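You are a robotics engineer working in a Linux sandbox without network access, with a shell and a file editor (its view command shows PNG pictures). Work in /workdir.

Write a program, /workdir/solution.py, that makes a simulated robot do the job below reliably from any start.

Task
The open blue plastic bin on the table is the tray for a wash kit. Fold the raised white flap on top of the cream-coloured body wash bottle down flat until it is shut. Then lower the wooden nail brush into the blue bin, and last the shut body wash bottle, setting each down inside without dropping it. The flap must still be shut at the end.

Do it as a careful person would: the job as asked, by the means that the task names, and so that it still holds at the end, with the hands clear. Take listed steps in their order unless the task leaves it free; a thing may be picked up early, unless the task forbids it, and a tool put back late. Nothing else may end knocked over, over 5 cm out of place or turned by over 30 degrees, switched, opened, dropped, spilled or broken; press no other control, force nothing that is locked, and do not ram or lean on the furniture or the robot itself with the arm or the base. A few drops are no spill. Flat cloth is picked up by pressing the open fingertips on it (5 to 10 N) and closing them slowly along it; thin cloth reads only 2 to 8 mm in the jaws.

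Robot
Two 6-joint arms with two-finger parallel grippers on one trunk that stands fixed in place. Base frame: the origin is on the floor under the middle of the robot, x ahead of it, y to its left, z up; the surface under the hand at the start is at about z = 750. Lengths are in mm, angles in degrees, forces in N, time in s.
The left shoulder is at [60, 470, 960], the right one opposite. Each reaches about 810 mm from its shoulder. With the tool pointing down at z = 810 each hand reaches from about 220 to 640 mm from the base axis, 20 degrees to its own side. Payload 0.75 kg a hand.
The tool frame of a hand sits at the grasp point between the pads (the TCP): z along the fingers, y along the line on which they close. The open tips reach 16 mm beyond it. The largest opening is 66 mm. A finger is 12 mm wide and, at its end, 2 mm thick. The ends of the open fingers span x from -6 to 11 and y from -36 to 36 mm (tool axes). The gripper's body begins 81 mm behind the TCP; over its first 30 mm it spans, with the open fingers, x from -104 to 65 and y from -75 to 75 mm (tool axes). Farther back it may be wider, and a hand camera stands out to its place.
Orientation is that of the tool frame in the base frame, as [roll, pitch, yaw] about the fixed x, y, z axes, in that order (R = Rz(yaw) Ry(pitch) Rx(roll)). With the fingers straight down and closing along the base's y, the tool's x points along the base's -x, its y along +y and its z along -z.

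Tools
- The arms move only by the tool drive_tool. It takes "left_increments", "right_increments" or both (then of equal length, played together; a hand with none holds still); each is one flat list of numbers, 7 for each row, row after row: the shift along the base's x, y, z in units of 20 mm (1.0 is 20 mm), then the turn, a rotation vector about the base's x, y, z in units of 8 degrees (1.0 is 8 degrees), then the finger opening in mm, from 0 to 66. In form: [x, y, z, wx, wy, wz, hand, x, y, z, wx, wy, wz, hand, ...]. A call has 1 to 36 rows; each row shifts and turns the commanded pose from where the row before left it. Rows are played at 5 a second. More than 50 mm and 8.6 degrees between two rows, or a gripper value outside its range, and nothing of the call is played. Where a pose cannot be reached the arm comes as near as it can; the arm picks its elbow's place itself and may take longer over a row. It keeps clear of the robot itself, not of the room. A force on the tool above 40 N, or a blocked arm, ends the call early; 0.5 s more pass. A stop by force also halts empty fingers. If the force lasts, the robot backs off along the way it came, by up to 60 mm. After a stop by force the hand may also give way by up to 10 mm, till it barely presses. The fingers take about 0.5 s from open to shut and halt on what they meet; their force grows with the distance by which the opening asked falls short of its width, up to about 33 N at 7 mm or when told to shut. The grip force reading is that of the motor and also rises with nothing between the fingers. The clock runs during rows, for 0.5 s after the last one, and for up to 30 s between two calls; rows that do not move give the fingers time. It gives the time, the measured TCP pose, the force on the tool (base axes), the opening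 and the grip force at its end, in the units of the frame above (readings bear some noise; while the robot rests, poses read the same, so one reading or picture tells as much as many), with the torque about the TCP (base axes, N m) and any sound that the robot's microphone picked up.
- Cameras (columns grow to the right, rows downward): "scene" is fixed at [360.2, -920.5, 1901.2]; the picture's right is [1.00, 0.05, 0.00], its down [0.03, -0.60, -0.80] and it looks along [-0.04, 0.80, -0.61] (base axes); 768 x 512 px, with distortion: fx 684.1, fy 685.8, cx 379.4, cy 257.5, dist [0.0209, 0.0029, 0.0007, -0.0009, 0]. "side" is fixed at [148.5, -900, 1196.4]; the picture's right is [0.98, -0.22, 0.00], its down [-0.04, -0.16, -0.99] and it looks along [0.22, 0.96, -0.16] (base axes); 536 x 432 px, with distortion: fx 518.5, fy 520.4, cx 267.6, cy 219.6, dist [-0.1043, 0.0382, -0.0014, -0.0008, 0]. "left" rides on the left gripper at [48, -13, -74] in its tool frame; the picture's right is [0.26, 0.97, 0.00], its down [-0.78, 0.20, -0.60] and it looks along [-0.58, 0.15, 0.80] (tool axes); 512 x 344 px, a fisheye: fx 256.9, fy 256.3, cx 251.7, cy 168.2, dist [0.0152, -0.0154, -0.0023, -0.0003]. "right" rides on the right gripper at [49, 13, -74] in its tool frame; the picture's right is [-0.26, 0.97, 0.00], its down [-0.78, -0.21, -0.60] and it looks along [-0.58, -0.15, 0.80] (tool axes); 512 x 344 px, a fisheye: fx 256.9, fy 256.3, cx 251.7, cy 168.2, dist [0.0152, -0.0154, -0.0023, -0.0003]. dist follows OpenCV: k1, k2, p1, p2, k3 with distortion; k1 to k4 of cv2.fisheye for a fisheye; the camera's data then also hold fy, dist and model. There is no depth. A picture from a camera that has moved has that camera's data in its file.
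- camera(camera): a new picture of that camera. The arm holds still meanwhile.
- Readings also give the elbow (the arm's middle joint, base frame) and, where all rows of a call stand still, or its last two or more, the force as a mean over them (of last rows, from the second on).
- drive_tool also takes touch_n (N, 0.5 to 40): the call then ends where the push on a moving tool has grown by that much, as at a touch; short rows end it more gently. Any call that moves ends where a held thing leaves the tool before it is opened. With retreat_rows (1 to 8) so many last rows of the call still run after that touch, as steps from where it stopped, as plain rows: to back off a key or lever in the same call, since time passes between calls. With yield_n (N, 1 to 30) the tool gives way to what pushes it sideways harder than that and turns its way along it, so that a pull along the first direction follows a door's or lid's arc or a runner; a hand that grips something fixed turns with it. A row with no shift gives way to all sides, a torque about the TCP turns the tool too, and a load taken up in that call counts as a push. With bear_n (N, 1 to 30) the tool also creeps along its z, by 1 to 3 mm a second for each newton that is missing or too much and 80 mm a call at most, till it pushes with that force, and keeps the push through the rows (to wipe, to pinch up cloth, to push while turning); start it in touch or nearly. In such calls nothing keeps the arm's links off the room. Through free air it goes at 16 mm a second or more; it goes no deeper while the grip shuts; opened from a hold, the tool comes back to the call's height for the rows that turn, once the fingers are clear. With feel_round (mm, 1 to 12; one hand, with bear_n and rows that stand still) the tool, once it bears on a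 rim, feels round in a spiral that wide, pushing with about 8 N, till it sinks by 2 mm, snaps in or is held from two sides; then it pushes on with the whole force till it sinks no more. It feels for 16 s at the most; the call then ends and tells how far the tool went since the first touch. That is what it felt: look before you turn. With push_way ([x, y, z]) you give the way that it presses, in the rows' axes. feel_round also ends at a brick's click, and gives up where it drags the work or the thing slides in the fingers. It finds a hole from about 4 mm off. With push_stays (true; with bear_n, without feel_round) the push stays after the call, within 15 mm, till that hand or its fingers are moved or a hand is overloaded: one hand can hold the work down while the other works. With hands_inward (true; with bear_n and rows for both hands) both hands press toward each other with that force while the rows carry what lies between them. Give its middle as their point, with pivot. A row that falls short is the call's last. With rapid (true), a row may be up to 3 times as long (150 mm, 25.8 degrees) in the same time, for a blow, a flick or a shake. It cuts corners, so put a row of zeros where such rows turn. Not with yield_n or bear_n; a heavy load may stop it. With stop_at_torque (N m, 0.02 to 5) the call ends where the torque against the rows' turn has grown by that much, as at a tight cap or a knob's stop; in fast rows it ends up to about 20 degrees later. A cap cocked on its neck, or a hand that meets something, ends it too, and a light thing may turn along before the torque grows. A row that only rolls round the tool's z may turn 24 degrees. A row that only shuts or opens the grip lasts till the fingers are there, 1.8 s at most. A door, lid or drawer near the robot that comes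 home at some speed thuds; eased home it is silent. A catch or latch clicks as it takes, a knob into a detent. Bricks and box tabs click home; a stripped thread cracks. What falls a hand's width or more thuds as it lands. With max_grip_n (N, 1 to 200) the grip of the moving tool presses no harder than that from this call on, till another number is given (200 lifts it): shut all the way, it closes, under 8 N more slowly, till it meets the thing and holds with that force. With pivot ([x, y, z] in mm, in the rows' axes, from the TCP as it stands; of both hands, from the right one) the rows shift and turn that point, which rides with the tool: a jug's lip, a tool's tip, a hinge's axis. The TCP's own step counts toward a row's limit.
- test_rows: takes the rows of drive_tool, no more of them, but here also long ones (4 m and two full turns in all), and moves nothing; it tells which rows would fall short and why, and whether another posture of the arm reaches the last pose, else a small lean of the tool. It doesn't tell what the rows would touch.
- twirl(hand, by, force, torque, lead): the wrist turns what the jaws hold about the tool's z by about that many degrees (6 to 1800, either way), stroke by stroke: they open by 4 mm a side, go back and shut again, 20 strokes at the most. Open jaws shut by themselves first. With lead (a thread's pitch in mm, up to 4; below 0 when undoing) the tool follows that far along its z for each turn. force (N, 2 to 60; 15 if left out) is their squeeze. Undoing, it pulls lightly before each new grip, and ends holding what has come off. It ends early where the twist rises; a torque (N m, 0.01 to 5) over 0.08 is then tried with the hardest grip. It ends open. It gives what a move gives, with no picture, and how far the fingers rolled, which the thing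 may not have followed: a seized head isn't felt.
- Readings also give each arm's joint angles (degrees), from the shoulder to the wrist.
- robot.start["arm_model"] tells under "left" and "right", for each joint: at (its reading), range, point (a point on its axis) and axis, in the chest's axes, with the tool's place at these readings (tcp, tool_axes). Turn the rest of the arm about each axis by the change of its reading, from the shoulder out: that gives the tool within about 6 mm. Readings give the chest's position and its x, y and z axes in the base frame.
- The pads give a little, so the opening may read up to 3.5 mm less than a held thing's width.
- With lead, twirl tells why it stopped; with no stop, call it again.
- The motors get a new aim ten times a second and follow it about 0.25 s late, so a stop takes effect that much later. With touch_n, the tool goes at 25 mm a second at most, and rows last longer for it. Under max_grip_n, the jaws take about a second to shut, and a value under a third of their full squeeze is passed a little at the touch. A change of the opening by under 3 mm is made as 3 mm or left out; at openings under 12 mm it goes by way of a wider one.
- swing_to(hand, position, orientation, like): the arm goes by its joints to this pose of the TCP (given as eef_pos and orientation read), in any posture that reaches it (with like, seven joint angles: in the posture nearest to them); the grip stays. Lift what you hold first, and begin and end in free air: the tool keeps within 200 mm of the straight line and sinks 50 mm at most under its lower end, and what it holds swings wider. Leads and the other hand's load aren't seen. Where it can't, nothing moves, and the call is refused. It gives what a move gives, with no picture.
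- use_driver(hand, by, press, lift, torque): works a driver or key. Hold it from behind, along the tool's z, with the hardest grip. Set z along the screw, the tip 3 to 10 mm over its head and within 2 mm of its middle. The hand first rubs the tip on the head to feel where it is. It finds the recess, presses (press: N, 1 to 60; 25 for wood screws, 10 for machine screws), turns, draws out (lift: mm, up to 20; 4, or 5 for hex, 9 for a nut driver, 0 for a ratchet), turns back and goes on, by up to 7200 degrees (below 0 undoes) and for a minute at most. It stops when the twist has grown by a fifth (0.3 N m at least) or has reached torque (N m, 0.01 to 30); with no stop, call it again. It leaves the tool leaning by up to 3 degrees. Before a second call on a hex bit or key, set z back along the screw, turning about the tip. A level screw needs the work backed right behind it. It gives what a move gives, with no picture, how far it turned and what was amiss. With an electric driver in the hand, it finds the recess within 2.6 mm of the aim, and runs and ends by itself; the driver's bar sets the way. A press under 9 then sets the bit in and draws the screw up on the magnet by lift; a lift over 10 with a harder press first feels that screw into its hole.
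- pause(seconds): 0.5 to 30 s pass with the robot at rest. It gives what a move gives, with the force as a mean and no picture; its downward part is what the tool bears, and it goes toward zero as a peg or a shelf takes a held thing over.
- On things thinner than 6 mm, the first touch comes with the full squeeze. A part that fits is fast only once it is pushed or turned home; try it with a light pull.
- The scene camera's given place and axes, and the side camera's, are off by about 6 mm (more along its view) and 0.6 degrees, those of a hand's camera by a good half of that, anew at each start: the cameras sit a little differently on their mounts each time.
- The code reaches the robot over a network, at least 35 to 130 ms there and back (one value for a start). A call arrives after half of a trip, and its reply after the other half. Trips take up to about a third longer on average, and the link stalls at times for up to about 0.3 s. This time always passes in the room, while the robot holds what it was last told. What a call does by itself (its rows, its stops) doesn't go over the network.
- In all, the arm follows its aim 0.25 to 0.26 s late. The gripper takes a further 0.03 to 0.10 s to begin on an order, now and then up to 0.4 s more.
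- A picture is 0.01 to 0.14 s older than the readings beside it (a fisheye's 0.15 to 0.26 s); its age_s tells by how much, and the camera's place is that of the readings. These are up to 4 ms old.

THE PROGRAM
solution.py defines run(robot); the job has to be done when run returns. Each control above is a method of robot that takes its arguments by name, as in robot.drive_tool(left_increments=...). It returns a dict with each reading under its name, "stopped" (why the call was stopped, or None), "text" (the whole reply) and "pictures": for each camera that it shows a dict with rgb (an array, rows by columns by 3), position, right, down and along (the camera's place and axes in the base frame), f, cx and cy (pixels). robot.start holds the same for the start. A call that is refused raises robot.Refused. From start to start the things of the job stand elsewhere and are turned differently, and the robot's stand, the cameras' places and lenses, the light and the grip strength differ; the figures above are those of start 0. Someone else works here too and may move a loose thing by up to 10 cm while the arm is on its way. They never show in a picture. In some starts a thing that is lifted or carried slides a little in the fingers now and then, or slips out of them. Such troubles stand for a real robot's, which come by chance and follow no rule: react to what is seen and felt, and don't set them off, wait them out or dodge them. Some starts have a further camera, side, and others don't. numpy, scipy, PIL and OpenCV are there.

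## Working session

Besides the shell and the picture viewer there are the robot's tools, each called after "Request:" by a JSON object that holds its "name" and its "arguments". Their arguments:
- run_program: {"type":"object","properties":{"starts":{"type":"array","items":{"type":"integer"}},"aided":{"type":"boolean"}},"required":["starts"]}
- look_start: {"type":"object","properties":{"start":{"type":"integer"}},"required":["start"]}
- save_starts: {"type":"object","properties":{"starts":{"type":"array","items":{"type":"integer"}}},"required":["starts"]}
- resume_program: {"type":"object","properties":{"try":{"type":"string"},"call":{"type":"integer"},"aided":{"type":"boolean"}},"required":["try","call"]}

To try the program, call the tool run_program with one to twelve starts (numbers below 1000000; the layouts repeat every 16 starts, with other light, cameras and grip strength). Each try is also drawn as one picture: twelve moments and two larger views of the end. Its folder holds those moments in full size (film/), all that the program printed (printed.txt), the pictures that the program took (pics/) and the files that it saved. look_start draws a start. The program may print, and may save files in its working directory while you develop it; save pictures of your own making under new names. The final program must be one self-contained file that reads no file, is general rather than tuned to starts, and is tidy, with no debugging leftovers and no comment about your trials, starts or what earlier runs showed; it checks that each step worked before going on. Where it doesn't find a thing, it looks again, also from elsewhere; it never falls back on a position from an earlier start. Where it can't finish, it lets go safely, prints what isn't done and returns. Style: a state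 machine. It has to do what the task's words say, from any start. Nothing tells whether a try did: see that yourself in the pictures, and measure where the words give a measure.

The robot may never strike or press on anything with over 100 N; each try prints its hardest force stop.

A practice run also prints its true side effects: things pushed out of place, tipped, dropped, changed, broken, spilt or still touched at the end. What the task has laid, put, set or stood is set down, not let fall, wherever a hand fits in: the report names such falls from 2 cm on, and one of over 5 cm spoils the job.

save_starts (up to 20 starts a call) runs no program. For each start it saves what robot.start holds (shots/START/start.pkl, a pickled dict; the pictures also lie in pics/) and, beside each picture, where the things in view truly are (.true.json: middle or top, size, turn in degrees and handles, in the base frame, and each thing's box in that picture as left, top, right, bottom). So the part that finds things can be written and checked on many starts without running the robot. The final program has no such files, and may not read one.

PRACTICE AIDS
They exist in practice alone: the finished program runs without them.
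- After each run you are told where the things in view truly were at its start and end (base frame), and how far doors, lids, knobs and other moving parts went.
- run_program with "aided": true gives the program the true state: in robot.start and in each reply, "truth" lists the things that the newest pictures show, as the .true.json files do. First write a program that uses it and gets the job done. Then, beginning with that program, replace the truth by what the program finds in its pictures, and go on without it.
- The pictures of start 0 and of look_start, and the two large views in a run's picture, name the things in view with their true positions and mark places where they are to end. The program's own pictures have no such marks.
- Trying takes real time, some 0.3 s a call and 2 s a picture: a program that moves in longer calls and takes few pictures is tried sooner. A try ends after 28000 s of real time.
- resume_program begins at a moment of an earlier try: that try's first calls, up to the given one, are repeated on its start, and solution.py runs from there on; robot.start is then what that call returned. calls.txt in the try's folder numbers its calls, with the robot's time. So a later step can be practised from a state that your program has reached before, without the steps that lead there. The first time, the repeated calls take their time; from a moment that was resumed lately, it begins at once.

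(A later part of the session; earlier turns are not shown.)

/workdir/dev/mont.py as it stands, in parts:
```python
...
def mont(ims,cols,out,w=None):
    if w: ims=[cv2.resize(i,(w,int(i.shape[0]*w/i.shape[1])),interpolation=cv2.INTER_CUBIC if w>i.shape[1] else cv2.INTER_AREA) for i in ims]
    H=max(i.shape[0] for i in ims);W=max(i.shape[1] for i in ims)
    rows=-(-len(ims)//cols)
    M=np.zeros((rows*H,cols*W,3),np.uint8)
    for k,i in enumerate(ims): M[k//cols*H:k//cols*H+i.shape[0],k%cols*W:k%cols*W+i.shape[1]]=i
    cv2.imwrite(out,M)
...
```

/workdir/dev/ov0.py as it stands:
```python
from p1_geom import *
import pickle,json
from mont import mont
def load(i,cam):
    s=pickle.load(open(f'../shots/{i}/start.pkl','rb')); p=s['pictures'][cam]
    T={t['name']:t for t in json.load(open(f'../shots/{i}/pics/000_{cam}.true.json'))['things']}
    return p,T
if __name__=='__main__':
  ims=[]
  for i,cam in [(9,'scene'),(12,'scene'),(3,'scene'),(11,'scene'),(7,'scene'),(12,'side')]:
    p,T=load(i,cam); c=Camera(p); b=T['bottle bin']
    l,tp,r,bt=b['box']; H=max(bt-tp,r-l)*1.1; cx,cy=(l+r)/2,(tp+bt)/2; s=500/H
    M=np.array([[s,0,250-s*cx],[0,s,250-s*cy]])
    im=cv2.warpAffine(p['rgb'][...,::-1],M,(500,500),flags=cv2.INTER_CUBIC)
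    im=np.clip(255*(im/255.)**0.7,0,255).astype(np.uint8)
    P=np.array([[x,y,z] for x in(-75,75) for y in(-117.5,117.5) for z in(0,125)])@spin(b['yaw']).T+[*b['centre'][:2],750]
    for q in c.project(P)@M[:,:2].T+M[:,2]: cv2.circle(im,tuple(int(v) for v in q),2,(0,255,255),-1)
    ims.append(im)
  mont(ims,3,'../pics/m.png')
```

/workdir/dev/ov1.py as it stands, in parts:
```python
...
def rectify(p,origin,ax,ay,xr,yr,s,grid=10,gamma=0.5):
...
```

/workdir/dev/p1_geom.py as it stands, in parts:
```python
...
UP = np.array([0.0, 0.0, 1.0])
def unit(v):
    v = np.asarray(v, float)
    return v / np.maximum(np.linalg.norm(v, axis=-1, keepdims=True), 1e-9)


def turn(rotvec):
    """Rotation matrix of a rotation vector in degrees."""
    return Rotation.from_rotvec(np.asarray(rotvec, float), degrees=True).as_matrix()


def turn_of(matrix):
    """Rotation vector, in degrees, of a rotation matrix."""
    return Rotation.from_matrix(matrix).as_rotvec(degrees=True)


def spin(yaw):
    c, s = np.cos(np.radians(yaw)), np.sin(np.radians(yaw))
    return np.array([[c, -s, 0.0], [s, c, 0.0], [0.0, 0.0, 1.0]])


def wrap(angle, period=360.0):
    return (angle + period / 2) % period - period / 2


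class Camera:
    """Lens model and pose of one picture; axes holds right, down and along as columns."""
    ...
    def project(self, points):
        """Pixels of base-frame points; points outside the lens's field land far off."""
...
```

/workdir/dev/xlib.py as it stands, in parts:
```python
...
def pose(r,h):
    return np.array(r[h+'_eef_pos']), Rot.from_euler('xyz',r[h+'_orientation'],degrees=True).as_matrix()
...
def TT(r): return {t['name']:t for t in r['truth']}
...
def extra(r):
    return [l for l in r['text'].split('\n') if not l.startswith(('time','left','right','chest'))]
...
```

View /workdir/pics/m.png

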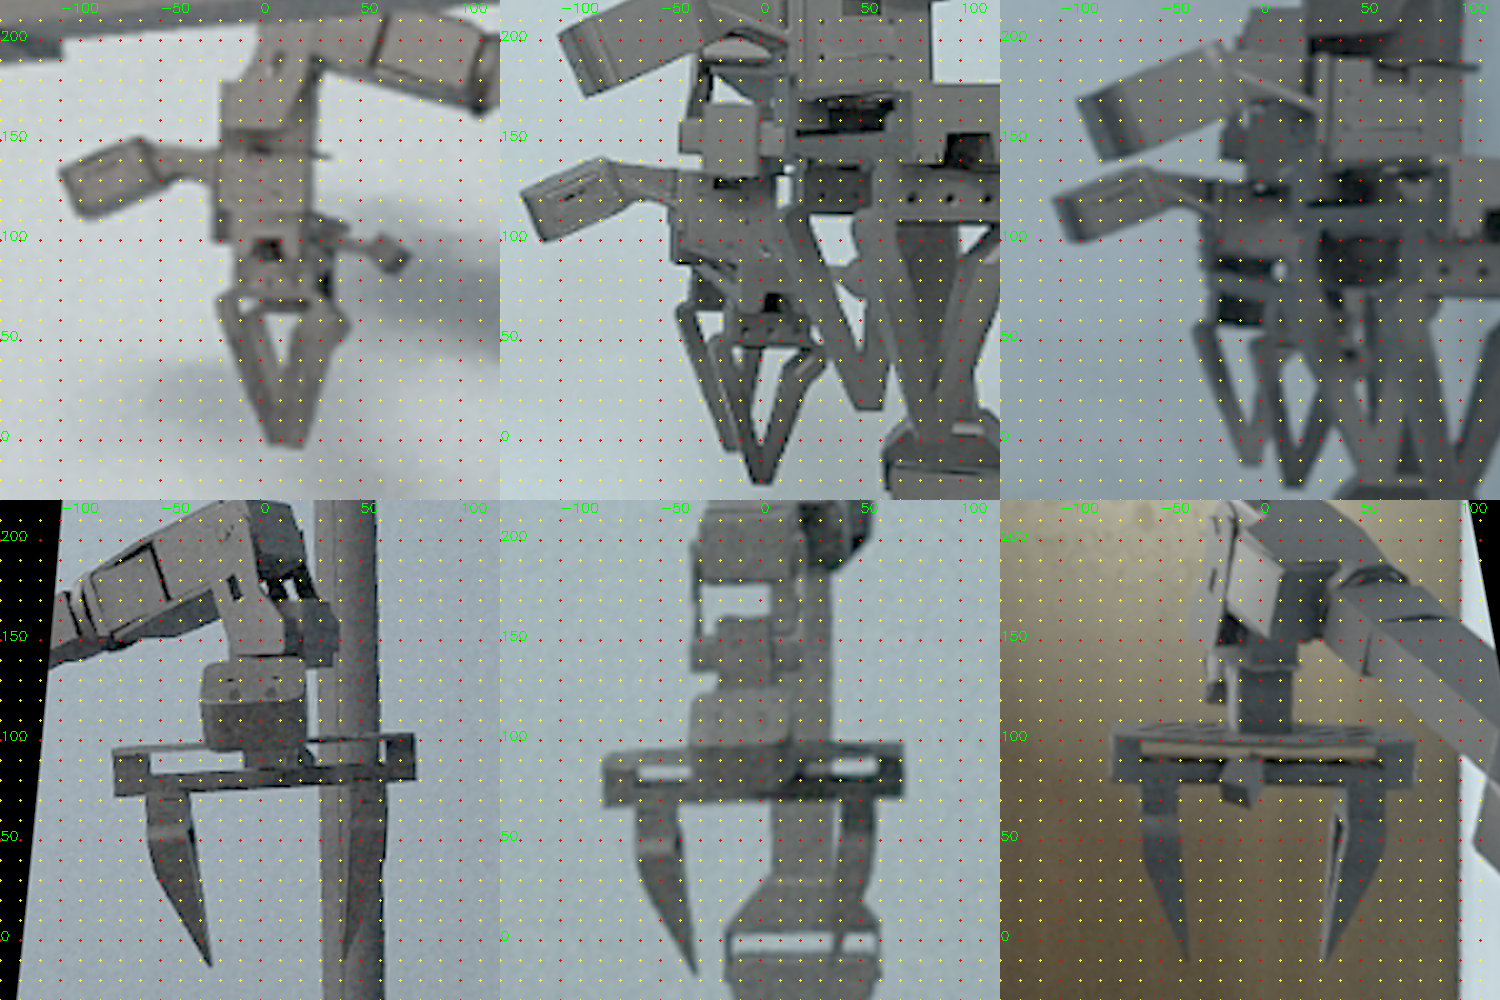

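```bash
cd /workdir/dev; cat > ov2.py <<'EOF'
from ov1 import *
best=[];bb=[]
for i in range(20):
    for cam in('side','scene'):
        p,T=load(i,cam); c=Camera(p)
        for nm,L in(('body wash bottle',best),('nail brush',bb)):
            if nm not in T or 'box' not in T[nm]: continue
            b=T[nm]; v=np.array(b['centre'])-c.position; d=np.linalg.norm(v); v=spin(b['yaw']).T@v/d
            L.append((i,cam,d/p['f'],v))
ims=[]
for k in(1,0):
    for i,cam,res,v in sorted(best,key=lambda b:-abs(b[3][k])+0.05*b[2])[:3]:
        print(i,cam,res,v); p,T=load(i,cam); b=T['body wash bottle']
        ims.append(rectify(p,np.array([*b['centre'][:2],750.]),spin(b['yaw'])[:,1-k],UP,(-50,50),(-20,230),2.5,gamma=0.7))
mont(ims,6,'../pics/m1.png')
ims=[]
for k in(1,0):
    for i,cam,res,v in sorted(bb,key=lambda b:-abs(b[3][k])+0.1*b[2])[:3]:
        print(i,cam,res,v); p,T=load(i,cam); b=T['nail brush']
        ims.append(rectify(p,np.array([*b['centre'][:2],750.]),spin(b['yaw'])[:,1-k],UP,(-60,60),(-20,60),4,gamma=0.6))
mont(ims,3,'../pics/m.png')
a=cv2.imread('../pics/m1.png');b=cv2.imread('../pics/m.png')
cv2.imwrite('../pics/m.png',np.vstack([a[:,:1440],b[:,:1440]]))
EOF
python3 ov2.py
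```

```text
0 side 2.111908525555621 [ 0.0206378   0.94469557 -0.32729859]
12 side 1.9555664247950826 [-0.32704572 -0.87437933 -0.35847159]
3 side 2.698471365560804 [-0.39586305  0.86852903 -0.29824448]
9 side 2.2571227464093133 [-0.77935006  0.52912146 -0.33562475]
15 side 3.5742729329475726 [ 0.83465626  0.33419946 -0.43778949]
11 side 3.088534340294029 [-0.77236822 -0.57220087 -0.27574172]
11 side 2.5205711348616604 [ 0.10290557 -0.91151721 -0.39817939]
12 side 1.5452809808666381 [ 0.26631378 -0.78804673 -0.55503092]
4 side 2.1575155949665823 [ 0.18827998 -0.80587975 -0.56134524]
10 side 2.050722650622452 [ 0.88661979 -0.28987264 -0.36038758]
18 side 1.860545898263085 [-0.86190797 -0.01827894 -0.50673517]
1 side 2.6056813974120665 [ 0.93461407 -0.01160641 -0.35547408]
```

View /workdir/pics/m.png

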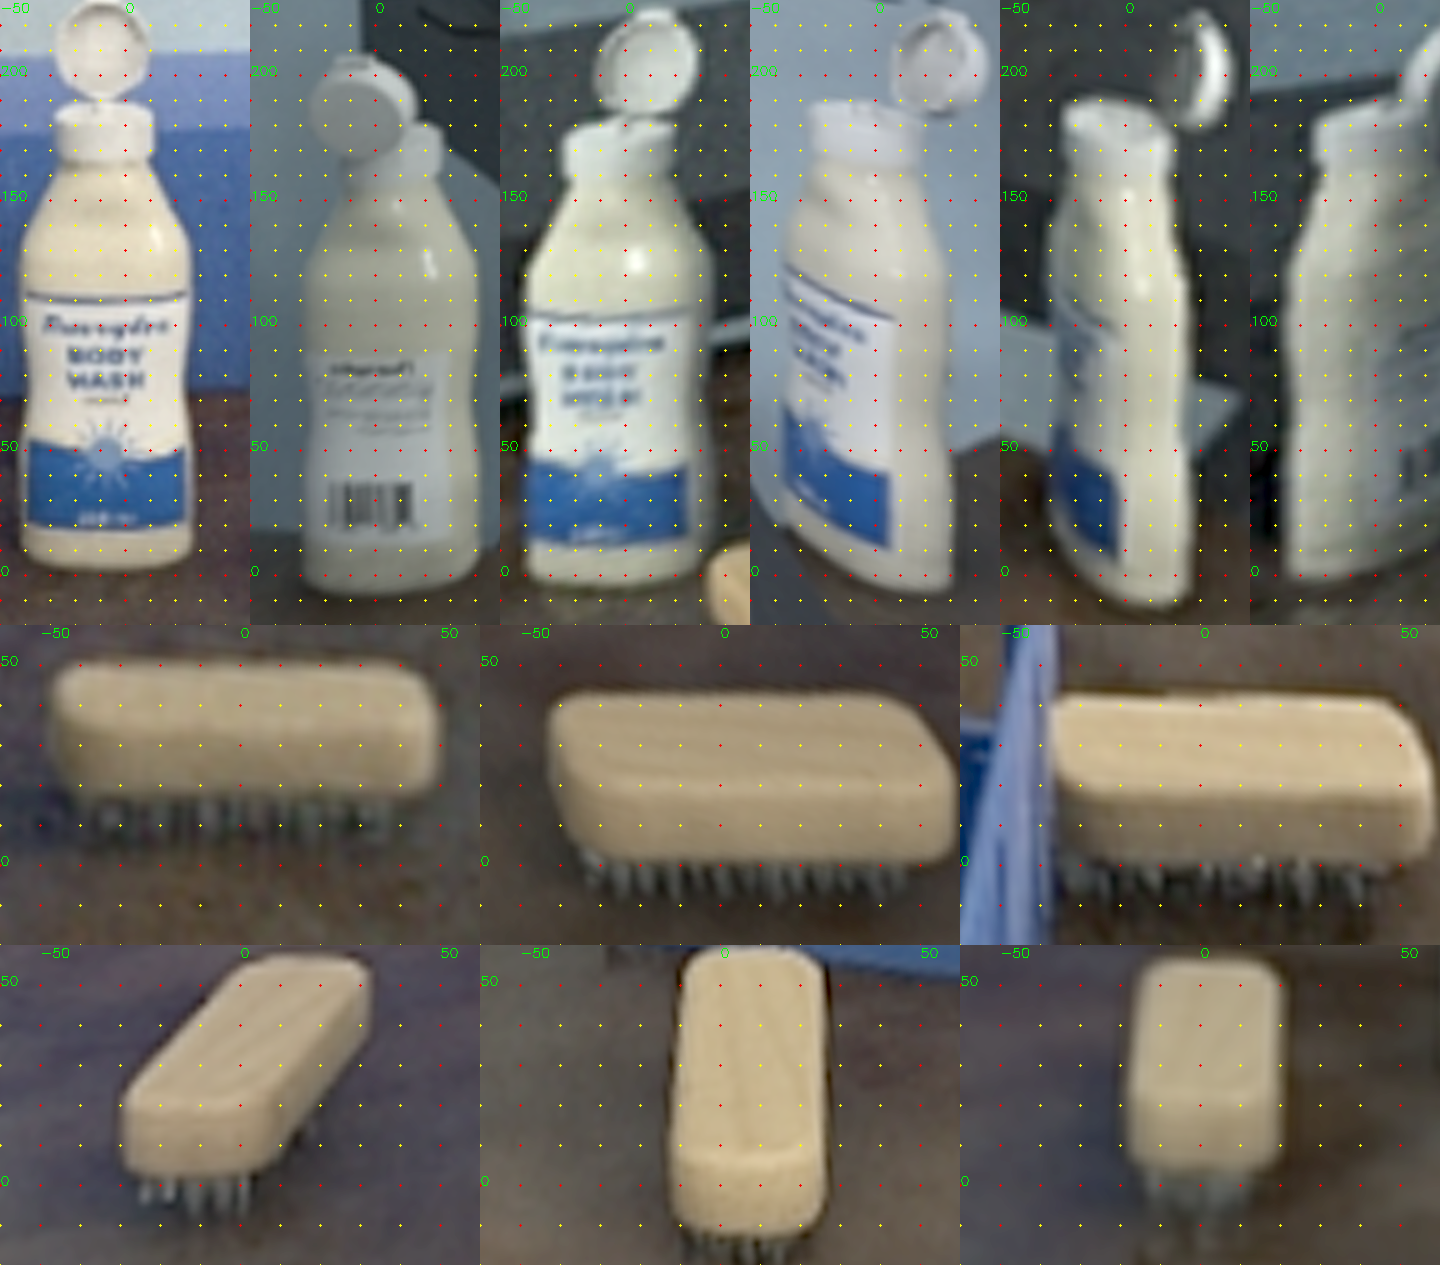

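```bash
cd /workdir/dev; cat > kin0.py <<'EOF'
from p1_geom import *
LIM=np.array([[-175,175],[-104,70],[2,178],[-175,175],[-105,126],[-175,175.]])
def Ry(a):
    c,s=np.cos(np.radians(a)),np.sin(np.radians(a)); return np.array([[c,0,s],[0,1,0],[-s,0,c]])
L1,L2,L3,OFF=305.9,300.0,199.7,11.31
def sh(h): return np.array([60,470 if h=='left' else -470,960.])
def qread(r,h):
    q=np.array(r[h+'_joint angles'])[[0,1,3,4,5,6]]
    return q*([-1,1,1,-1,1,-1] if h=='left' else 1)
def fk(h,q):
    A=spin(q[0]); F=A@Ry(q[1]+q[2]); R=F@spin(q[3])@Ry(q[4])@spin(q[5])
    return sh(h)+A@Ry(q[1]+OFF)[:,2]*L1+F[:,2]*L2+R[:,2]*L3,R
def ik(h,p,R,maxr=592):
    w=p-R[:,2]*L3-sh(h); d=np.linalg.norm(w)
    if d>maxr: return None
    q1=np.degrees(np.arctan2(w[1],w[0])); a=np.degrees(np.arctan2(np.hypot(w[0],w[1]),w[2]))
    b=np.degrees(np.arccos((L1**2+d*d-L2**2)/(2*L1*d))); e=np.degrees(np.arccos((d*d-L1**2-L2**2)/(2*L1*L2)))
    q2=a-b-OFF;q3=e+OFF
    M=(spin(q1)@Ry(q2+q3)).T@R
    q=np.array([q1,q2,q3,np.degrees(np.arctan2(M[1,2],M[0,2])),np.degrees(np.arccos(M[2,2])),np.degrees(np.arctan2(M[2,1],-M[2,0]))])
    if (q<LIM[:,0]+3).any() or (q>LIM[:,1]-3).any(): return None
    return q
def lean(h,p,yaw,t):
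    v=unit((np.array(p)-sh(h))*[1,1,0]); return turn(np.cross(v,UP)*t)@spin(yaw)@np.diag([-1.,1,-1])
def az(h,p): d=np.array(p)-sh(h); return np.degrees(np.arctan2(d[1],d[0]))
def hov(h,p,yaw):
    for t in range(0,50,3):
        q=ik(h,np.array(p,float),lean(h,p,yaw,t),580)
        if q is not None: return q
class J:
    def __init__(s,robot,h):
        from xlib import pose
        s.robot=robot;s.h=h;s.p,s.R=pose(robot.start,h);s.q=ik(h,s.p,s.R,605);s.g=66;s.log=[]
    def go(s,q,g=None,hold=1,step=35,**kw):
        if g is not None: s.g=g
        n=1
        while True:
            P=[(s.p,s.R)]+[fk(s.h,s.q+(q-s.q)*k/n) for k in range(1,n+1)]
            rows=[[*((b[0]-a[0])/20),*(turn_of(b[1]@a[1].T)/8),s.g] for a,b in zip(P,P[1:])]
            A=np.array(rows)
            if np.linalg.norm(A[:,:3],axis=1).max()*20<=step and np.linalg.norm(A[:,3:6],axis=1).max()<=1.05: break
            n+=1
        rows+=[[0,0,0,0,0,0,s.g]]*hold
        for k in range(0,len(rows),36):
            r=s.robot.drive_tool(**{s.h+'_increments':[float(x) for row in rows[k:k+36] for x in row]},**kw)
        s.log.append((s.q.copy(),q.copy(),{k:v for k,v in r.items() if k not in('pictures',)}))
        s.q=q;s.p,s.R=P[-1];s.r=r
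        return r
EOF
cd ..; cat > solution.py <<'EOF'
import sys; sys.path.insert(0,'/workdir/dev')
from xlib import *
from kin0 import *
def run(robot):
    T=TT(robot.start); rng=np.random.default_rng(int(robot.start['pictures']['scene']['position'][0]))
    arms={h:J(robot,h) for h in('left','right')}
    pics=[]
    def park(h):
        a=arms[h]
        if a.p[2]<1040: a.go(hov(h,[a.p[0],a.p[1],1040],az(h,a.p)+a.q[5]*-1))
        a.go(hov(h,[300,400 if h=='left' else -400,1120],0))
    park('left');park('right')
    r=robot.camera(camera='scene'); pics.append(('scene','all',r)); T.update(TT(r))
    for nm in('body wash bottle','nail brush','bottle bin'):
        c=np.array(T[nm]['centre']); h=min(arms,key=lambda h:np.linalg.norm(c-sh(h))); a=arms[h]
        def yawfor(y): return wrap(y-az(h,c),180)+az(h,c)
        y=yawfor(T[nm]['yaw'])
        if nm=='body wash bottle':
            V=[(-40,0,1040,y),(0,0,1010,y),(-30,0,1010,az(h,c)),(-20,0,1040,az(h,c)+rng.uniform(-90,90))]
        elif nm=='nail brush':
            V=[(-30,0,1040,y),(-20,0,900,y),(0,0,840,y),(-20,0,1040,y)]
        else:
            V=[(-60,0,1040,az(h,c)),(-30,0,1000,yawfor(T[nm]['yaw']))]
        for k,(dx,dy,z,yaw) in enumerate(V):
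            c=np.array(T[nm]['centre'])
            p=np.array([*c[:2],z])+spin(yaw)@[dx,dy,0]
            if z<1000 and min(np.linalg.norm(p[:2]-T['body wash bottle']['centre'][:2])-170,np.linalg.norm(p[:2]-T['bottle bin']['centre'][:2])-(190 if z<880 else 0))<0: continue
            q=hov(h,p,yaw)
            if q is None: continue
            r=a.go(q)
            if extra(r): print(extra(r))
            r=robot.camera(camera=h); pics.append((h,nm,r)); T.update(TT(r))
        park(h)
    for h,a in arms.items():
        for k in range(25):
            if k%8==0: p=sh(h)+spin(rng.uniform(20,50)*(-1 if h=='left' else 1))@[rng.uniform(300,500),0,70]; y=az(h,p)+rng.uniform(-80,80)
            else: p=p+rng.normal(size=3)*rng.choice([2,5,12])*[1,1,1]; p[2]=max(p[2],1015)
            a.go(hov(h,p,y))
        park(h)
    pickle.dump(dict(pics=pics,log={h:a.log for h,a in arms.items()}),open('log.pkl','wb'))
    print('\n'*3000)
EOF
```

```text
(no output)
```

Request:
{"name": "run_program", "arguments": {"starts": [2,4,9,12], "aided": true}}

```text
start 2: the program ran to its end; ended at 112 s after 82 calls; force stops 0; side effects: none; picture: runs/006_start2/film.png
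truly, at the start (base frame, mm): body wash bottle flip lid middle [314.0, -249.0, 944.0], turned to 110.0 degrees (shut 0.0, open 150.0); nail brush middle [503.0, -44.0, 767.0], turned -96.0 degrees; bottle bin middle [575.0, 157.0, 812.0], turned -19.0 degrees; body wash bottle middle [320.0, -220.0, 838.0], turned 168.0 degrees; bottle cap middle [550.0, -280.0, 831.0], turned -85.0 degrees; jar lid middle [540.0, -333.0, 779.0], turned 0.0 degrees; medium travel bottle middle [550.0, -280.0, 793.0], turned -85.0 degrees; travel jar middle [540.0, -333.0, 766.0], turned 0.0 degrees; bottle cap middle [640.0, -285.0, 831.0], turned -95.0 degrees; kitchen scale tare button middle [504.0, -515.0, 769.0], slid to -0.0 (shut 0.0, open 2.0); medium travel bottle middle [640.0, -285.0, 793.0], turned -95.0 degrees; kitchen scale middle [590.0, -460.0, 759.0], turned -90.0 degrees
truly, at the end (base frame, mm): body wash bottle flip lid middle [314.0, -249.0, 944.0], turned to 110.0 degrees (shut 0.0, open 150.0); nail brush middle [503.0, -44.0, 767.0], turned -96.0 degrees; bottle bin middle [575.0, 157.0, 812.0], turned -19.0 degrees; body wash bottle middle [320.0, -220.0, 838.0], turned 168.0 degrees; bottle cap middle [550.0, -280.0, 831.0], turned -85.0 degrees; jar lid middle [540.0, -333.0, 779.0], turned 0.0 degrees; kitchen scale tare button middle [504.0, -515.0, 769.0], slid to -0.0 (shut 0.0, open 2.0); medium travel bottle middle [550.0, -280.0, 793.0], turned -85.0 degrees; travel jar middle [540.0, -333.0, 766.0], turned 0.0 degrees; white spray button middle [649.0, 496.0, 859.0], slid to -0.0 (shut 0.0, open 5.0); spray hood middle [649.0, 496.0, 856.0], turned -25.0 degrees
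truly, parts that move: body wash bottle flip lid turns from 0 (shut) to 150 (open) degrees: 110 at the start, 110 to 110 on the way, 110 at the end; kitchen scale tare button slides from 0 (shut) to 2 (open) mm: -0 at the start, -0 to -0 on the way, -0 at the end; white spray button slides from 0 (shut) to 5 (open) mm: -0 at the start, -0 to -0 on the way, -0 at the end; blue spray button slides from 0 (shut) to 5 (open) mm: -0 at the start, -0 to -0 on the way, -0 at the end; soap pump slides from 0 (shut) to 11 (open) mm: -0 at the start, -0 to -0 on the way, -0 at the end

start 4: the program ran to its end; ended at 109 s after 82 calls; force stops 0; side effects: none; picture: runs/006_start4/film.png
truly, at the start (base frame, mm): body wash bottle flip lid middle [297.0, 58.0, 944.0], turned to 110.0 degrees (shut 0.0, open 150.0); nail brush middle [494.0, 77.0, 767.0], turned -70.0 degrees; bottle bin middle [573.0, 273.0, 812.0], turned -53.0 degrees; body wash bottle middle [308.0, 86.0, 838.0], turned 159.0 degrees; jar lid middle [590.0, -193.0, 779.0], turned 0.0 degrees
truly, at the end (base frame, mm): body wash bottle flip lid middle [297.0, 58.0, 944.0], turned to 110.0 degrees (shut 0.0, open 150.0); nail brush middle [494.0, 77.0, 767.0], turned -70.0 degrees; bottle bin middle [573.0, 273.0, 812.0], turned -53.0 degrees; body wash bottle middle [308.0, 86.0, 838.0], turned 159.0 degrees; bottle cap middle [600.0, -280.0, 831.0], turned -85.0 degrees
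truly, parts that move: body wash bottle flip lid turns from 0 (shut) to 150 (open) degrees: 110 at the start, 110 to 110 on the way, 110 at the end; white spray button slides from 0 (shut) to 5 (open) mm: -0 at the start, -0 to -0 on the way, -0 at the end; blue spray button slides from 0 (shut) to 5 (open) mm: -0 at the start, -0 to -0 on the way, -0 at the end; soap pump slides from 0 (shut) to 11 (open) mm: -0 at the start, -0 to -0 on the way, -0 at the end; pump swivel turns from 0 (shut) to 360 (open) degrees: 0 at the start, 0 to 0 on the way, 0 at the end; kitchen scale tare button slides from 0 (shut) to 2 (open) mm: -0 at the start, -0 to -0 on the way, -0 at the end

start 9: the program ran to its end; ended at 101 s after 81 calls; force stops 0; side effects: none; picture: runs/006_start9/film.png
truly, at the start (base frame, mm): body wash bottle flip lid middle [282.0, 32.0, 944.0], turned to 110.0 degrees (shut 0.0, open 150.0); nail brush middle [379.0, -293.0, 767.0], turned -5.0 degrees; bottle bin middle [629.0, 111.0, 812.0], turned 48.0 degrees; body wash bottle middle [254.0, 23.0, 838.0], turned -73.0 degrees; dosing cup middle [470.0, -513.0, 774.0], turned -115.0 degrees; sponge middle [333.0, -544.0, 766.0]; jar lid middle [270.0, -423.0, 779.0], turned -45.0 degrees; bottle cap middle [287.0, -508.0, 768.0], turned 91.0 degrees; bottle cap middle [216.0, -619.0, 831.0], turned -140.0 degrees; travel jar middle [270.0, -423.0, 766.0], turned -45.0 degrees; medium travel bottle middle [249.0, -508.0, 768.0], turned 91.0 degrees; medium travel bottle middle [216.0, -619.0, 793.0], turned -140.0 degrees; funnel middle [301.0, -682.0, 787.0], turned 65.0 degrees; khaki cloth middle [546.0, -722.0, 764.0], its own corners [[354.0, -718.0, 753.0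], [455.0, -931.0, 753.0], [745.0, -737.0, 753.0], [651.0, -527.0, 753.0]], 52% lying open; mixing cup middle [205.0, -764.0, 800.0], turned -45.0 degrees
truly, at the end (base frame, mm): body wash bottle flip lid middle [282.0, 32.0, 944.0], turned to 110.0 degrees (shut 0.0, open 150.0); nail brush middle [379.0, -293.0, 767.0], turned -5.0 degrees; bottle bin middle [629.0, 111.0, 812.0], turned 48.0 degrees; body wash bottle middle [254.0, 23.0, 838.0], turned -73.0 degrees; jar lid middle [270.0, -423.0, 779.0], turned -45.0 degrees; travel jar middle [270.0, -423.0, 766.0], turned -45.0 degrees; bottle cap middle [287.0, -508.0, 768.0], turned 91.0 degrees; bottle cap middle [216.0, -619.0, 831.0], turned -140.0 degrees; medium travel bottle middle [249.0, -508.0, 768.0], turned 91.0 degrees; sponge middle [333.0, -544.0, 766.0]; dosing cup middle [470.0, -513.0, 774.0], turned -115.0 degrees; medium travel bottle middle [216.0, -619.0, 793.0], turned -140.0 degrees
truly, parts that move: body wash bottle flip lid turns from 0 (shut) to 150 (open) degrees: 110 at the start, 110 to 110 on the way, 110 at the end; white spray button slides from 0 (shut) to 5 (open) mm: -0 at the start, -0 to -0 on the way, -0 at the end; blue spray button slides from 0 (shut) to 5 (open) mm: -0 at the start, -0 to -0 on the way, -0 at the end

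start 12: the program ran to its end; ended at 110 s after 82 calls; force stops 0; side effects: none; picture: runs/006_start12/film.png
truly, at the start (base frame, mm): body wash bottle flip lid middle [367.0, -113.0, 944.0], turned to 110.0 degrees (shut 0.0, open 150.0); nail brush middle [553.0, -304.0, 767.0], turned 163.0 degrees; bottle bin middle [558.0, -8.0, 812.0], turned 100.0 degrees; body wash bottle middle [349.0, -89.0, 838.0], turned -144.0 degrees; jar lid middle [352.0, -423.0, 779.0], turned -45.0 degrees; travel jar middle [352.0, -423.0, 766.0], turned -45.0 degrees; bottle cap middle [332.0, -587.0, 831.0], turned -130.0 degrees
truly, at the end (base frame, mm): body wash bottle flip lid middle [367.0, -113.0, 944.0], turned to 110.0 degrees (shut 0.0, open 150.0); nail brush middle [567.0, -220.0, 767.0], turned 160.0 degrees; bottle bin middle [558.0, -8.0, 812.0], turned 100.0 degrees; body wash bottle middle [349.0, -89.0, 838.0], turned -144.0 degrees; jar lid middle [352.0, -423.0, 779.0], turned -45.0 degrees; bottle cap middle [332.0, -587.0, 831.0], turned -130.0 degrees; travel jar middle [352.0, -423.0, 766.0], turned -45.0 degrees; medium travel bottle middle [332.0, -587.0, 793.0], turned -130.0 degrees; bottle cap middle [392.0, -654.0, 831.0], turned -140.0 degrees; medium travel bottle middle [392.0, -654.0, 793.0], turned -140.0 degrees; sponge middle [509.0, -580.0, 766.0]
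truly, parts that move: body wash bottle flip lid turns from 0 (shut) to 150 (open) degrees: 110 at the start, 110 to 110 on the way, 110 at the end; white spray button slides from 0 (shut) to 5 (open) mm: -0 at the start, -0 to -0 on the way, -0 at the end
```

```bash
cd /workdir/dev; cat ../runs/006*/printed.txt | grep . | head; cat > an1.py <<'EOF'
from kin0 import *
from xlib import pose
import pickle,glob
np.set_printoptions(suppress=True,precision=2,linewidth=200)
rows=[];fe=[]
for f in sorted(glob.glob('../runs/006*/log.pkl')):
    D=pickle.load(open(f,'rb'))
    for h,L in D['log'].items():
        prev=None;A=[]
        for q0,q1,r in L:
            qm=qread(r,h); p,R=pose(r,h); p2,R2=fk(h,qm)
            fe.append([*(p2-p),*turn_of(R2@R.T)])
            qm=ik(h,p,R,606)
            if prev is not None: A.append(np.r_[q1-q0,qm-prev,qm-q1,np.hypot(*(p-sh(h))[:2])])
            prev=qm
        A=np.array(A); rows.append(A)
        s=f[8:-8]+h[0]
        for j in range(6):
            up=A[A[:,6+j]>0.3,12+j];dn=A[A[:,6+j]<-0.3,12+j]
            s+=' | +%5.2f~%.2f -%5.2f~%.2f'%(up.mean(),up.std(),dn.mean(),dn.std()) if len(up) and len(dn) else ' |'+' '*23
        print(s)
fe=np.array(fe);print(fe.mean(0),fe.std(0))
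A=np.vstack(rows)
for j in(0,1,2,4):
  for sg in(1,-1):
    m=sg*A[:,6+j]>0.3
    print(j,sg,[(lo,A[m&(A[:,18]>lo)&(A[:,18]<lo+75),12+j].mean().round(2),A[m&(A[:,18]>lo)&(A[:,18]<lo+75),12+j].std().round(2)) for lo in range(200,600,75) if (m&(A[:,18]>lo)&(A[:,18]<lo+75)).any()].__repr__().replace('np.float64',''))
print(rows[1][-26:,[1,7,13,2,8,14,18]])
EOF
python3 an1.py
```

```text
006_start12l | + 0.31~0.21 - 0.60~0.16 | +-0.90~0.23 - 1.38~0.22 | +-0.54~0.60 - 0.39~0.36 | +-0.48~0.00 --0.90~0.02 | + 0.06~0.44 - 0.61~0.21 | + 0.18~0.22 - 0.51~0.20
006_start12r | +-0.35~0.32 --0.10~0.28 | +-0.57~0.49 - 1.28~0.40 | +-0.15~0.69 - 0.85~0.78 | + 0.94~0.36 - 0.24~0.32 | +-0.18~0.78 - 0.09~0.80 | +-0.18~0.36 --0.05~0.36
006_start2l | + 0.38~0.33 - 0.53~0.18 | + 0.26~1.38 - 1.41~1.38 | +-2.17~2.21 --0.82~1.94 | +-0.41~0.00 --1.17~0.06 | + 1.03~1.55 - 1.89~1.84 | + 0.04~0.33 - 0.54~0.27
006_start2r | +-0.08~0.31 - 0.02~0.32 | +-0.74~0.35 - 1.21~0.59 | +-0.23~0.66 - 0.89~0.49 | + 0.67~0.37 --0.15~0.40 | +-0.03~0.39 - 0.23~0.37 | +-0.27~0.42 --0.04~0.33
006_start4l | +-0.06~0.32 - 0.12~0.25 | +-0.81~0.28 - 1.10~0.57 | + 0.25~0.62 - 1.18~0.48 | +-0.23~0.35 --0.79~0.14 | +-0.21~0.38 --0.06~0.43 | +-0.18~0.35 - 0.22~0.43
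006_start4r | +-0.69~0.34 --0.48~0.18 | + 0.24~0.56 - 1.98~0.80 | +-2.40~0.65 --1.25~1.09 | + 1.21~0.25 - 0.30~0.58 | + 2.10~1.39 - 3.36~0.75 | +-0.66~0.29 --0.52~0.21
006_start9l | + 0.51~0.19 - 0.73~0.23 | +-0.15~0.28 - 1.61~0.26 | +-1.14~0.83 --0.16~0.60 | + 0.05~0.68 --1.17~0.25 | + 0.99~0.57 - 1.13~0.89 | + 0.59~0.18 - 0.63~0.56
006_start9r | +-0.16~0.25 - 0.19~0.18 | +-0.50~0.22 - 1.14~0.23 | +-0.21~0.26 - 0.59~0.09 | + 0.52~0.00 --0.31~0.29 | +-0.21~0.13 - 0.31~0.12 | +-0.09~0.19 - 0.32~0.30
[ 0.3  -0.02 -0.08 -0.    0.02 -0.01] [0.23 0.31 0.31 0.05 0.06 0.07]
0 1 [(200, (0.58), (0.34)), (275, (-0.09), (0.48)), (350, (-0.03), (0.32)), (425, (-0.08), (0.36)), (500, (0.12), (0.11)), (575, (-0.52), (0.08))]
0 -1 [(200, (-0.18), (0.35)), (275, (0.22), (0.51)), (350, (0.26), (0.41)), (425, (0.33), (0.35)), (500, (0.36), (0.22)), (575, (0.22), (0.45))]
1 1 [(275, (-0.69), (0.49)), (350, (-0.23), (0.61)), (425, (-0.43), (0.64)), (500, (-0.05), (1.23)), (575, (-0.49), (0.5))]
1 -1 [(200, (0.94), (0.26)), (275, (1.16), (0.52)), (350, (1.38), (0.46)), (425, (1.55), (0.22)), (500, (2.76), (1.04)), (575, (2.71), (0.0))]
2 1 [(200, (-1.01), (0.59)), (275, (-0.52), (0.7)), (350, (-0.55), (0.88)), (425, (-0.24), (1.18)), (500, (-1.44), (3.34)), (575, (0.86), (1.07))]
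2 -1 [(200, (0.55), (0.0)), (275, (0.34), (0.39)), (350, (-0.2), (1.13)), (425, (0.4), (1.17)), (500, (-0.04), (2.16)), (575, (0.71), (0.93))]
4 1 [(200, (0.2), (0.45)), (275, (0.61), (0.86)), (350, (0.87), (1.54)), (425, (0.27), (1.06)), (500, (0.97), (2.11)), (575, (0.45), (0.0))]
4 -1 [(275, (1.02), (0.98)), (350, (1.31), (1.46)), (425, (0.45), (1.11)), (500, (0.36), (1.67)), (575, (0.24), (0.54))]
[[  0.23   0.38  -0.74  -1.15  -1.24   1.3  472.7 ]
 [  5.17   4.91  -1.01 -11.81 -11.37   1.74 489.15]
 [  0.21   0.31  -0.92  -0.17  -0.49   1.43 490.25]
 [  0.61   0.65  -0.88  -1.44  -1.2    1.67 492.42]
 [ -0.57  -0.01  -0.31   1.27   0.03   0.43 492.42]
 [ -0.3   -0.01  -0.02   0.06   0.06   0.43 492.43]
 [  0.15   0.01  -0.16  -0.14   0.09   0.65 492.21]
 [-38.78 -37.13   1.49  57.11  55.53  -0.93 307.28]
 [ -0.58  -0.64   1.43   0.53   0.74  -0.72 304.09]
 [ -0.77  -0.86   1.33  -2.93  -2.06   0.15 300.  ]
 [  0.13   0.     1.2   -0.17  -0.31   0.01 300.41]
 [ -0.41  -0.26   1.36   0.13  -0.02  -0.14 299.12]
 [ -0.36  -0.31   1.41   0.4    0.02  -0.51 298.55]
 [ -0.16  -0.2    1.37  -0.02  -0.05  -0.55 298.08]
 [ -0.93  -1.04   1.26   1.7    1.52  -0.72 291.74]
 [ 38.57  37.06  -0.25 -46.91 -45.79   0.4  482.32]
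 [  0.28   0.11  -0.42   0.75   0.26  -0.09 484.19]
 [ -2.94  -0.86   1.66   6.22   6.68   0.37 473.45]
 [ -0.51  -0.6    1.57   0.95   1.     0.42 471.25]
 [  0.2   -0.09   1.28  -0.31   0.1    0.84 470.99]
 [ -0.09   0.04   1.41  -0.05  -0.08   0.81 471.14]
 [  0.11  -0.05   1.26  -1.13  -0.96   0.98 471.06]
 [  3.48   1.37  -0.85  -4.39  -3.75   1.62 483.01]
 [ -6.68  -4.15   1.68   7.64   6.17   0.15 458.15]
 [  0.09  -0.     1.59  -2.05  -1.27   0.94 457.01]
 [-39.32 -40.19   0.71  31.67  30.22  -0.51 253.66]]
```

Request:
{"name": "save_starts", "arguments": {"starts": [20,21,22,23,24,25,26,27,28,29,30,31,32,33,34,35,36,37,38,39]}}

```text
shots/20: start.pkl, pics/000_scene.true.json, pics/000_right.true.json, pics/000_left.true.json, pics/000_side.true.json
shots/21: start.pkl, pics/000_scene.true.json, pics/000_right.true.json, pics/000_left.true.json, pics/000_side.true.json
shots/22: start.pkl, pics/000_scene.true.json, pics/000_right.true.json, pics/000_left.true.json, pics/000_side.true.json
shots/23: start.pkl, pics/000_scene.true.json, pics/000_right.true.json, pics/000_left.true.json, pics/000_side.true.json
shots/24: start.pkl, pics/000_scene.true.json, pics/000_right.true.json, pics/000_left.true.json, pics/000_side.true.json
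shots/25: start.pkl, pics/000_scene.true.json, pics/000_right.true.json, pics/000_left.true.json, pics/000_side.true.json
shots/26: start.pkl, pics/000_scene.true.json, pics/000_right.true.json, pics/000_left.true.json, pics/000_side.true.json
shots/27: start.pkl, pics/000_scene.true.json, pics/000_right.true.json, pics/000_left.true.json, pics/000_side.true.json
shots/28: start.pkl, pics/000_scene.true.json, pics/000_right.true.json, pics/000_left.true.json, pics/000_side.true.json
shots/29: start.pkl, pics/000_scene.true.json, pics/000_right.true.json, pics/000_left.true.json, pics/000_side.true.json
shots/30: start.pkl, pics/000_scene.true.json, pics/000_right.true.json, pics/000_left.true.json, pics/000_side.true.json
shots/31: start.pkl, pics/000_scene.true.json, pics/000_right.true.json, pics/000_left.true.json, pics/000_side.true.json
shots/32: start.pkl, pics/000_scene.true.json, pics/000_right.true.json, pics/000_left.true.json, pics/000_side.true.json
shots/33: start.pkl, pics/000_scene.true.json, pics/000_right.true.json, pics/000_left.true.json, pics/000_side.true.json
shots/34: start.pkl, pics/000_scene.true.json, pics/000_right.true.json, pics/000_left.true.json, pics/000_side.true.json
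shots/35: start.pkl, pics/000_scene.true.json, pics/000_right.true.json, pics/000_left.true.json, pics/000_side.true.json
shots/36: start.pkl, pics/000_scene.true.json, pics/000_right.true.json, pics/000_left.true.json, pics/000_side.true.json
shots/37: start.pkl, pics/000_scene.true.json, pics/000_right.true.json, pics/000_left.true.json, pics/000_side.true.json
shots/38: start.pkl, pics/000_scene.true.json, pics/000_right.true.json, pics/000_left.true.json, pics/000_side.true.json
shots/39: start.pkl, pics/000_scene.true.json, pics/000_right.true.json, pics/000_left.true.json, pics/000_side.true.json
```

Request:
{"name": "save_starts", "arguments": {"starts": [40,41,42,43,44,45,46,47,48,49,50,51,52,53,54,55,56,57,58,59]}}

```text
shots/40: start.pkl, pics/000_scene.true.json, pics/000_right.true.json, pics/000_left.true.json, pics/000_side.true.json
shots/41: start.pkl, pics/000_scene.true.json, pics/000_right.true.json, pics/000_left.true.json, pics/000_side.true.json
shots/42: start.pkl, pics/000_scene.true.json, pics/000_right.true.json, pics/000_left.true.json, pics/000_side.true.json
shots/43: start.pkl, pics/000_scene.true.json, pics/000_right.true.json, pics/000_left.true.json, pics/000_side.true.json
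shots/44: start.pkl, pics/000_scene.true.json, pics/000_right.true.json, pics/000_left.true.json, pics/000_side.true.json
shots/45: start.pkl, pics/000_scene.true.json, pics/000_right.true.json, pics/000_left.true.json, pics/000_side.true.json
shots/46: start.pkl, pics/000_scene.true.json, pics/000_right.true.json, pics/000_left.true.json, pics/000_side.true.json
shots/47: start.pkl, pics/000_scene.true.json, pics/000_right.true.json, pics/000_left.true.json, pics/000_side.true.json
shots/48: start.pkl, pics/000_scene.true.json, pics/000_right.true.json, pics/000_left.true.json, pics/000_side.true.json
shots/49: start.pkl, pics/000_scene.true.json, pics/000_right.true.json, pics/000_left.true.json, pics/000_side.true.json
shots/50: start.pkl, pics/000_scene.true.json, pics/000_right.true.json, pics/000_left.true.json, pics/000_side.true.json
shots/51: start.pkl, pics/000_scene.true.json, pics/000_right.true.json, pics/000_left.true.json, pics/000_side.true.json
shots/52: start.pkl, pics/000_scene.true.json, pics/000_right.true.json, pics/000_left.true.json, pics/000_side.true.json
shots/53: start.pkl, pics/000_scene.true.json, pics/000_right.true.json, pics/000_left.true.json, pics/000_side.true.json
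shots/54: start.pkl, pics/000_scene.true.json, pics/000_right.true.json, pics/000_left.true.json, pics/000_side.true.json
shots/55: start.pkl, pics/000_scene.true.json, pics/000_right.true.json, pics/000_left.true.json, pics/000_side.true.json
shots/56: start.pkl, pics/000_scene.true.json, pics/000_right.true.json, pics/000_left.true.json, pics/000_side.true.json
shots/57: start.pkl, pics/000_scene.true.json, pics/000_right.true.json, pics/000_left.true.json, pics/000_side.true.json
shots/58: start.pkl, pics/000_scene.true.json, pics/000_right.true.json, pics/000_left.true.json, pics/000_side.true.json
shots/59: start.pkl, pics/000_scene.true.json, pics/000_right.true.json, pics/000_left.true.json, pics/000_side.true.json
```

```bash
cd /workdir/dev; cat > data.py <<'EOF'
import pickle,json,glob,os
def fixed(ids=None):
    for i in ids or sorted(int(d) for d in os.listdir('/workdir/shots')):
        s=pickle.load(open(f'/workdir/shots/{i}/start.pkl','rb'))
        for cam in('scene','side'):
            if cam in s['pictures']:
                T={t['name']:t for t in json.load(open(f'/workdir/shots/{i}/pics/000_{cam}.true.json'))['things']}
                yield f'{i}{cam}',s['pictures'][cam],T,s
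def hand(pat='006*'):
    for f in sorted(glob.glob(f'/workdir/runs/{pat}/log.pkl')):
        D=pickle.load(open(f,'rb'))
        for k,(h,nm,r) in enumerate(D['pics']):
            if h in('left','right'): yield f.split('/')[-2][9:]+h[0]+str(k),r['pictures'][h],{t['name']:t for t in r['truth']},r,h,nm
EOF
cat > an2.py <<'EOF'
from data import *; from p1_geom import *; from mont import mont
ims=[mont]
ims=[p['rgb'][...,::-1] for n,p,T,r,h,nm in hand()]
print(len(ims)); mont(ims[:36],6,'../pics/m.png',256)
print([ (n[:-4]) for n,p,T,s in fixed() if 'side' in n].__len__())
out={k:[] for k in('bottle bin','nail brush','body wash bottle','table')}
for n,p,T,s in fixed():
    im=cv2.GaussianBlur(p['rgb'].astype(np.float32),(0,0),1.2); c=Camera(p)
    G=np.array([[x,y,750] for x in range(300,700,20) for y in range(-200,300,20)]); q=c.project(G).astype(int); ok=(q>=0).all(1)&(q[:,0]<im.shape[1])&(q[:,1]<im.shape[0])
    out['table'].append(np.median(im[q[ok,1],q[ok,0]],0))
    for k in list(out)[:3]:
        if k in T and 'box' in T[k]:
            l,t,r,b=T[k]['box']; fy={'bottle bin':.5,'nail brush':.4,'body wash bottle':.3}[k]
            x,y=int((l+r)/2),int(t+(b-t)*fy)
            if 0<=x<im.shape[1] and 0<=y<im.shape[0]: out[k].append(im[y,x])
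np.set_printoptions(suppress=True,precision=2,linewidth=200)
for k,v in out.items():
    v=np.array(v); L=np.log(v+8)
    print(k,len(v)); P=[0,3,10,50,90,97,100]
    print('  G',np.percentile(v[:,1],P),'\n  r-g',np.percentile(L[:,0]-L[:,1],P),'\n  b-g',np.percentile(L[:,2]-L[:,1],P))
EOF
python3 an2.py
```

```text
40
60
bottle bin 120
  G [  4.55  13.52  25.97  54.87  76.66  95.04 194.05] 
  r-g [-0.71 -0.59 -0.53 -0.44 -0.31 -0.23  0.05] 
  b-g [-0.17  0.42  0.47  0.56  0.66  0.83  0.98]
nail brush 120
  G [ 69.69  94.45 111.17 133.32 160.06 182.86 201.94] 
  r-g [-0.02  0.11  0.14  0.19  0.23  0.25  0.39] 
  b-g [-0.51 -0.43 -0.39 -0.34 -0.28 -0.24  0.1 ]
body wash bottle 120
  G [ 64.49  74.12  87.75 156.19 195.34 209.64 223.02] 
  r-g [-0.12 -0.1  -0.08  0.01  0.06  0.07  0.21] 
  b-g [-0.29 -0.2  -0.17 -0.12 -0.06 -0.04 -0.  ]
table 120
  G [24.85 27.08 29.75 37.32 53.44 62.01 68.69] 
  r-g [-0.52 -0.24  0.    0.15  0.24  0.26  0.4 ] 
  b-g [-0.4  -0.29 -0.26 -0.14  0.03  0.39  0.58]
```

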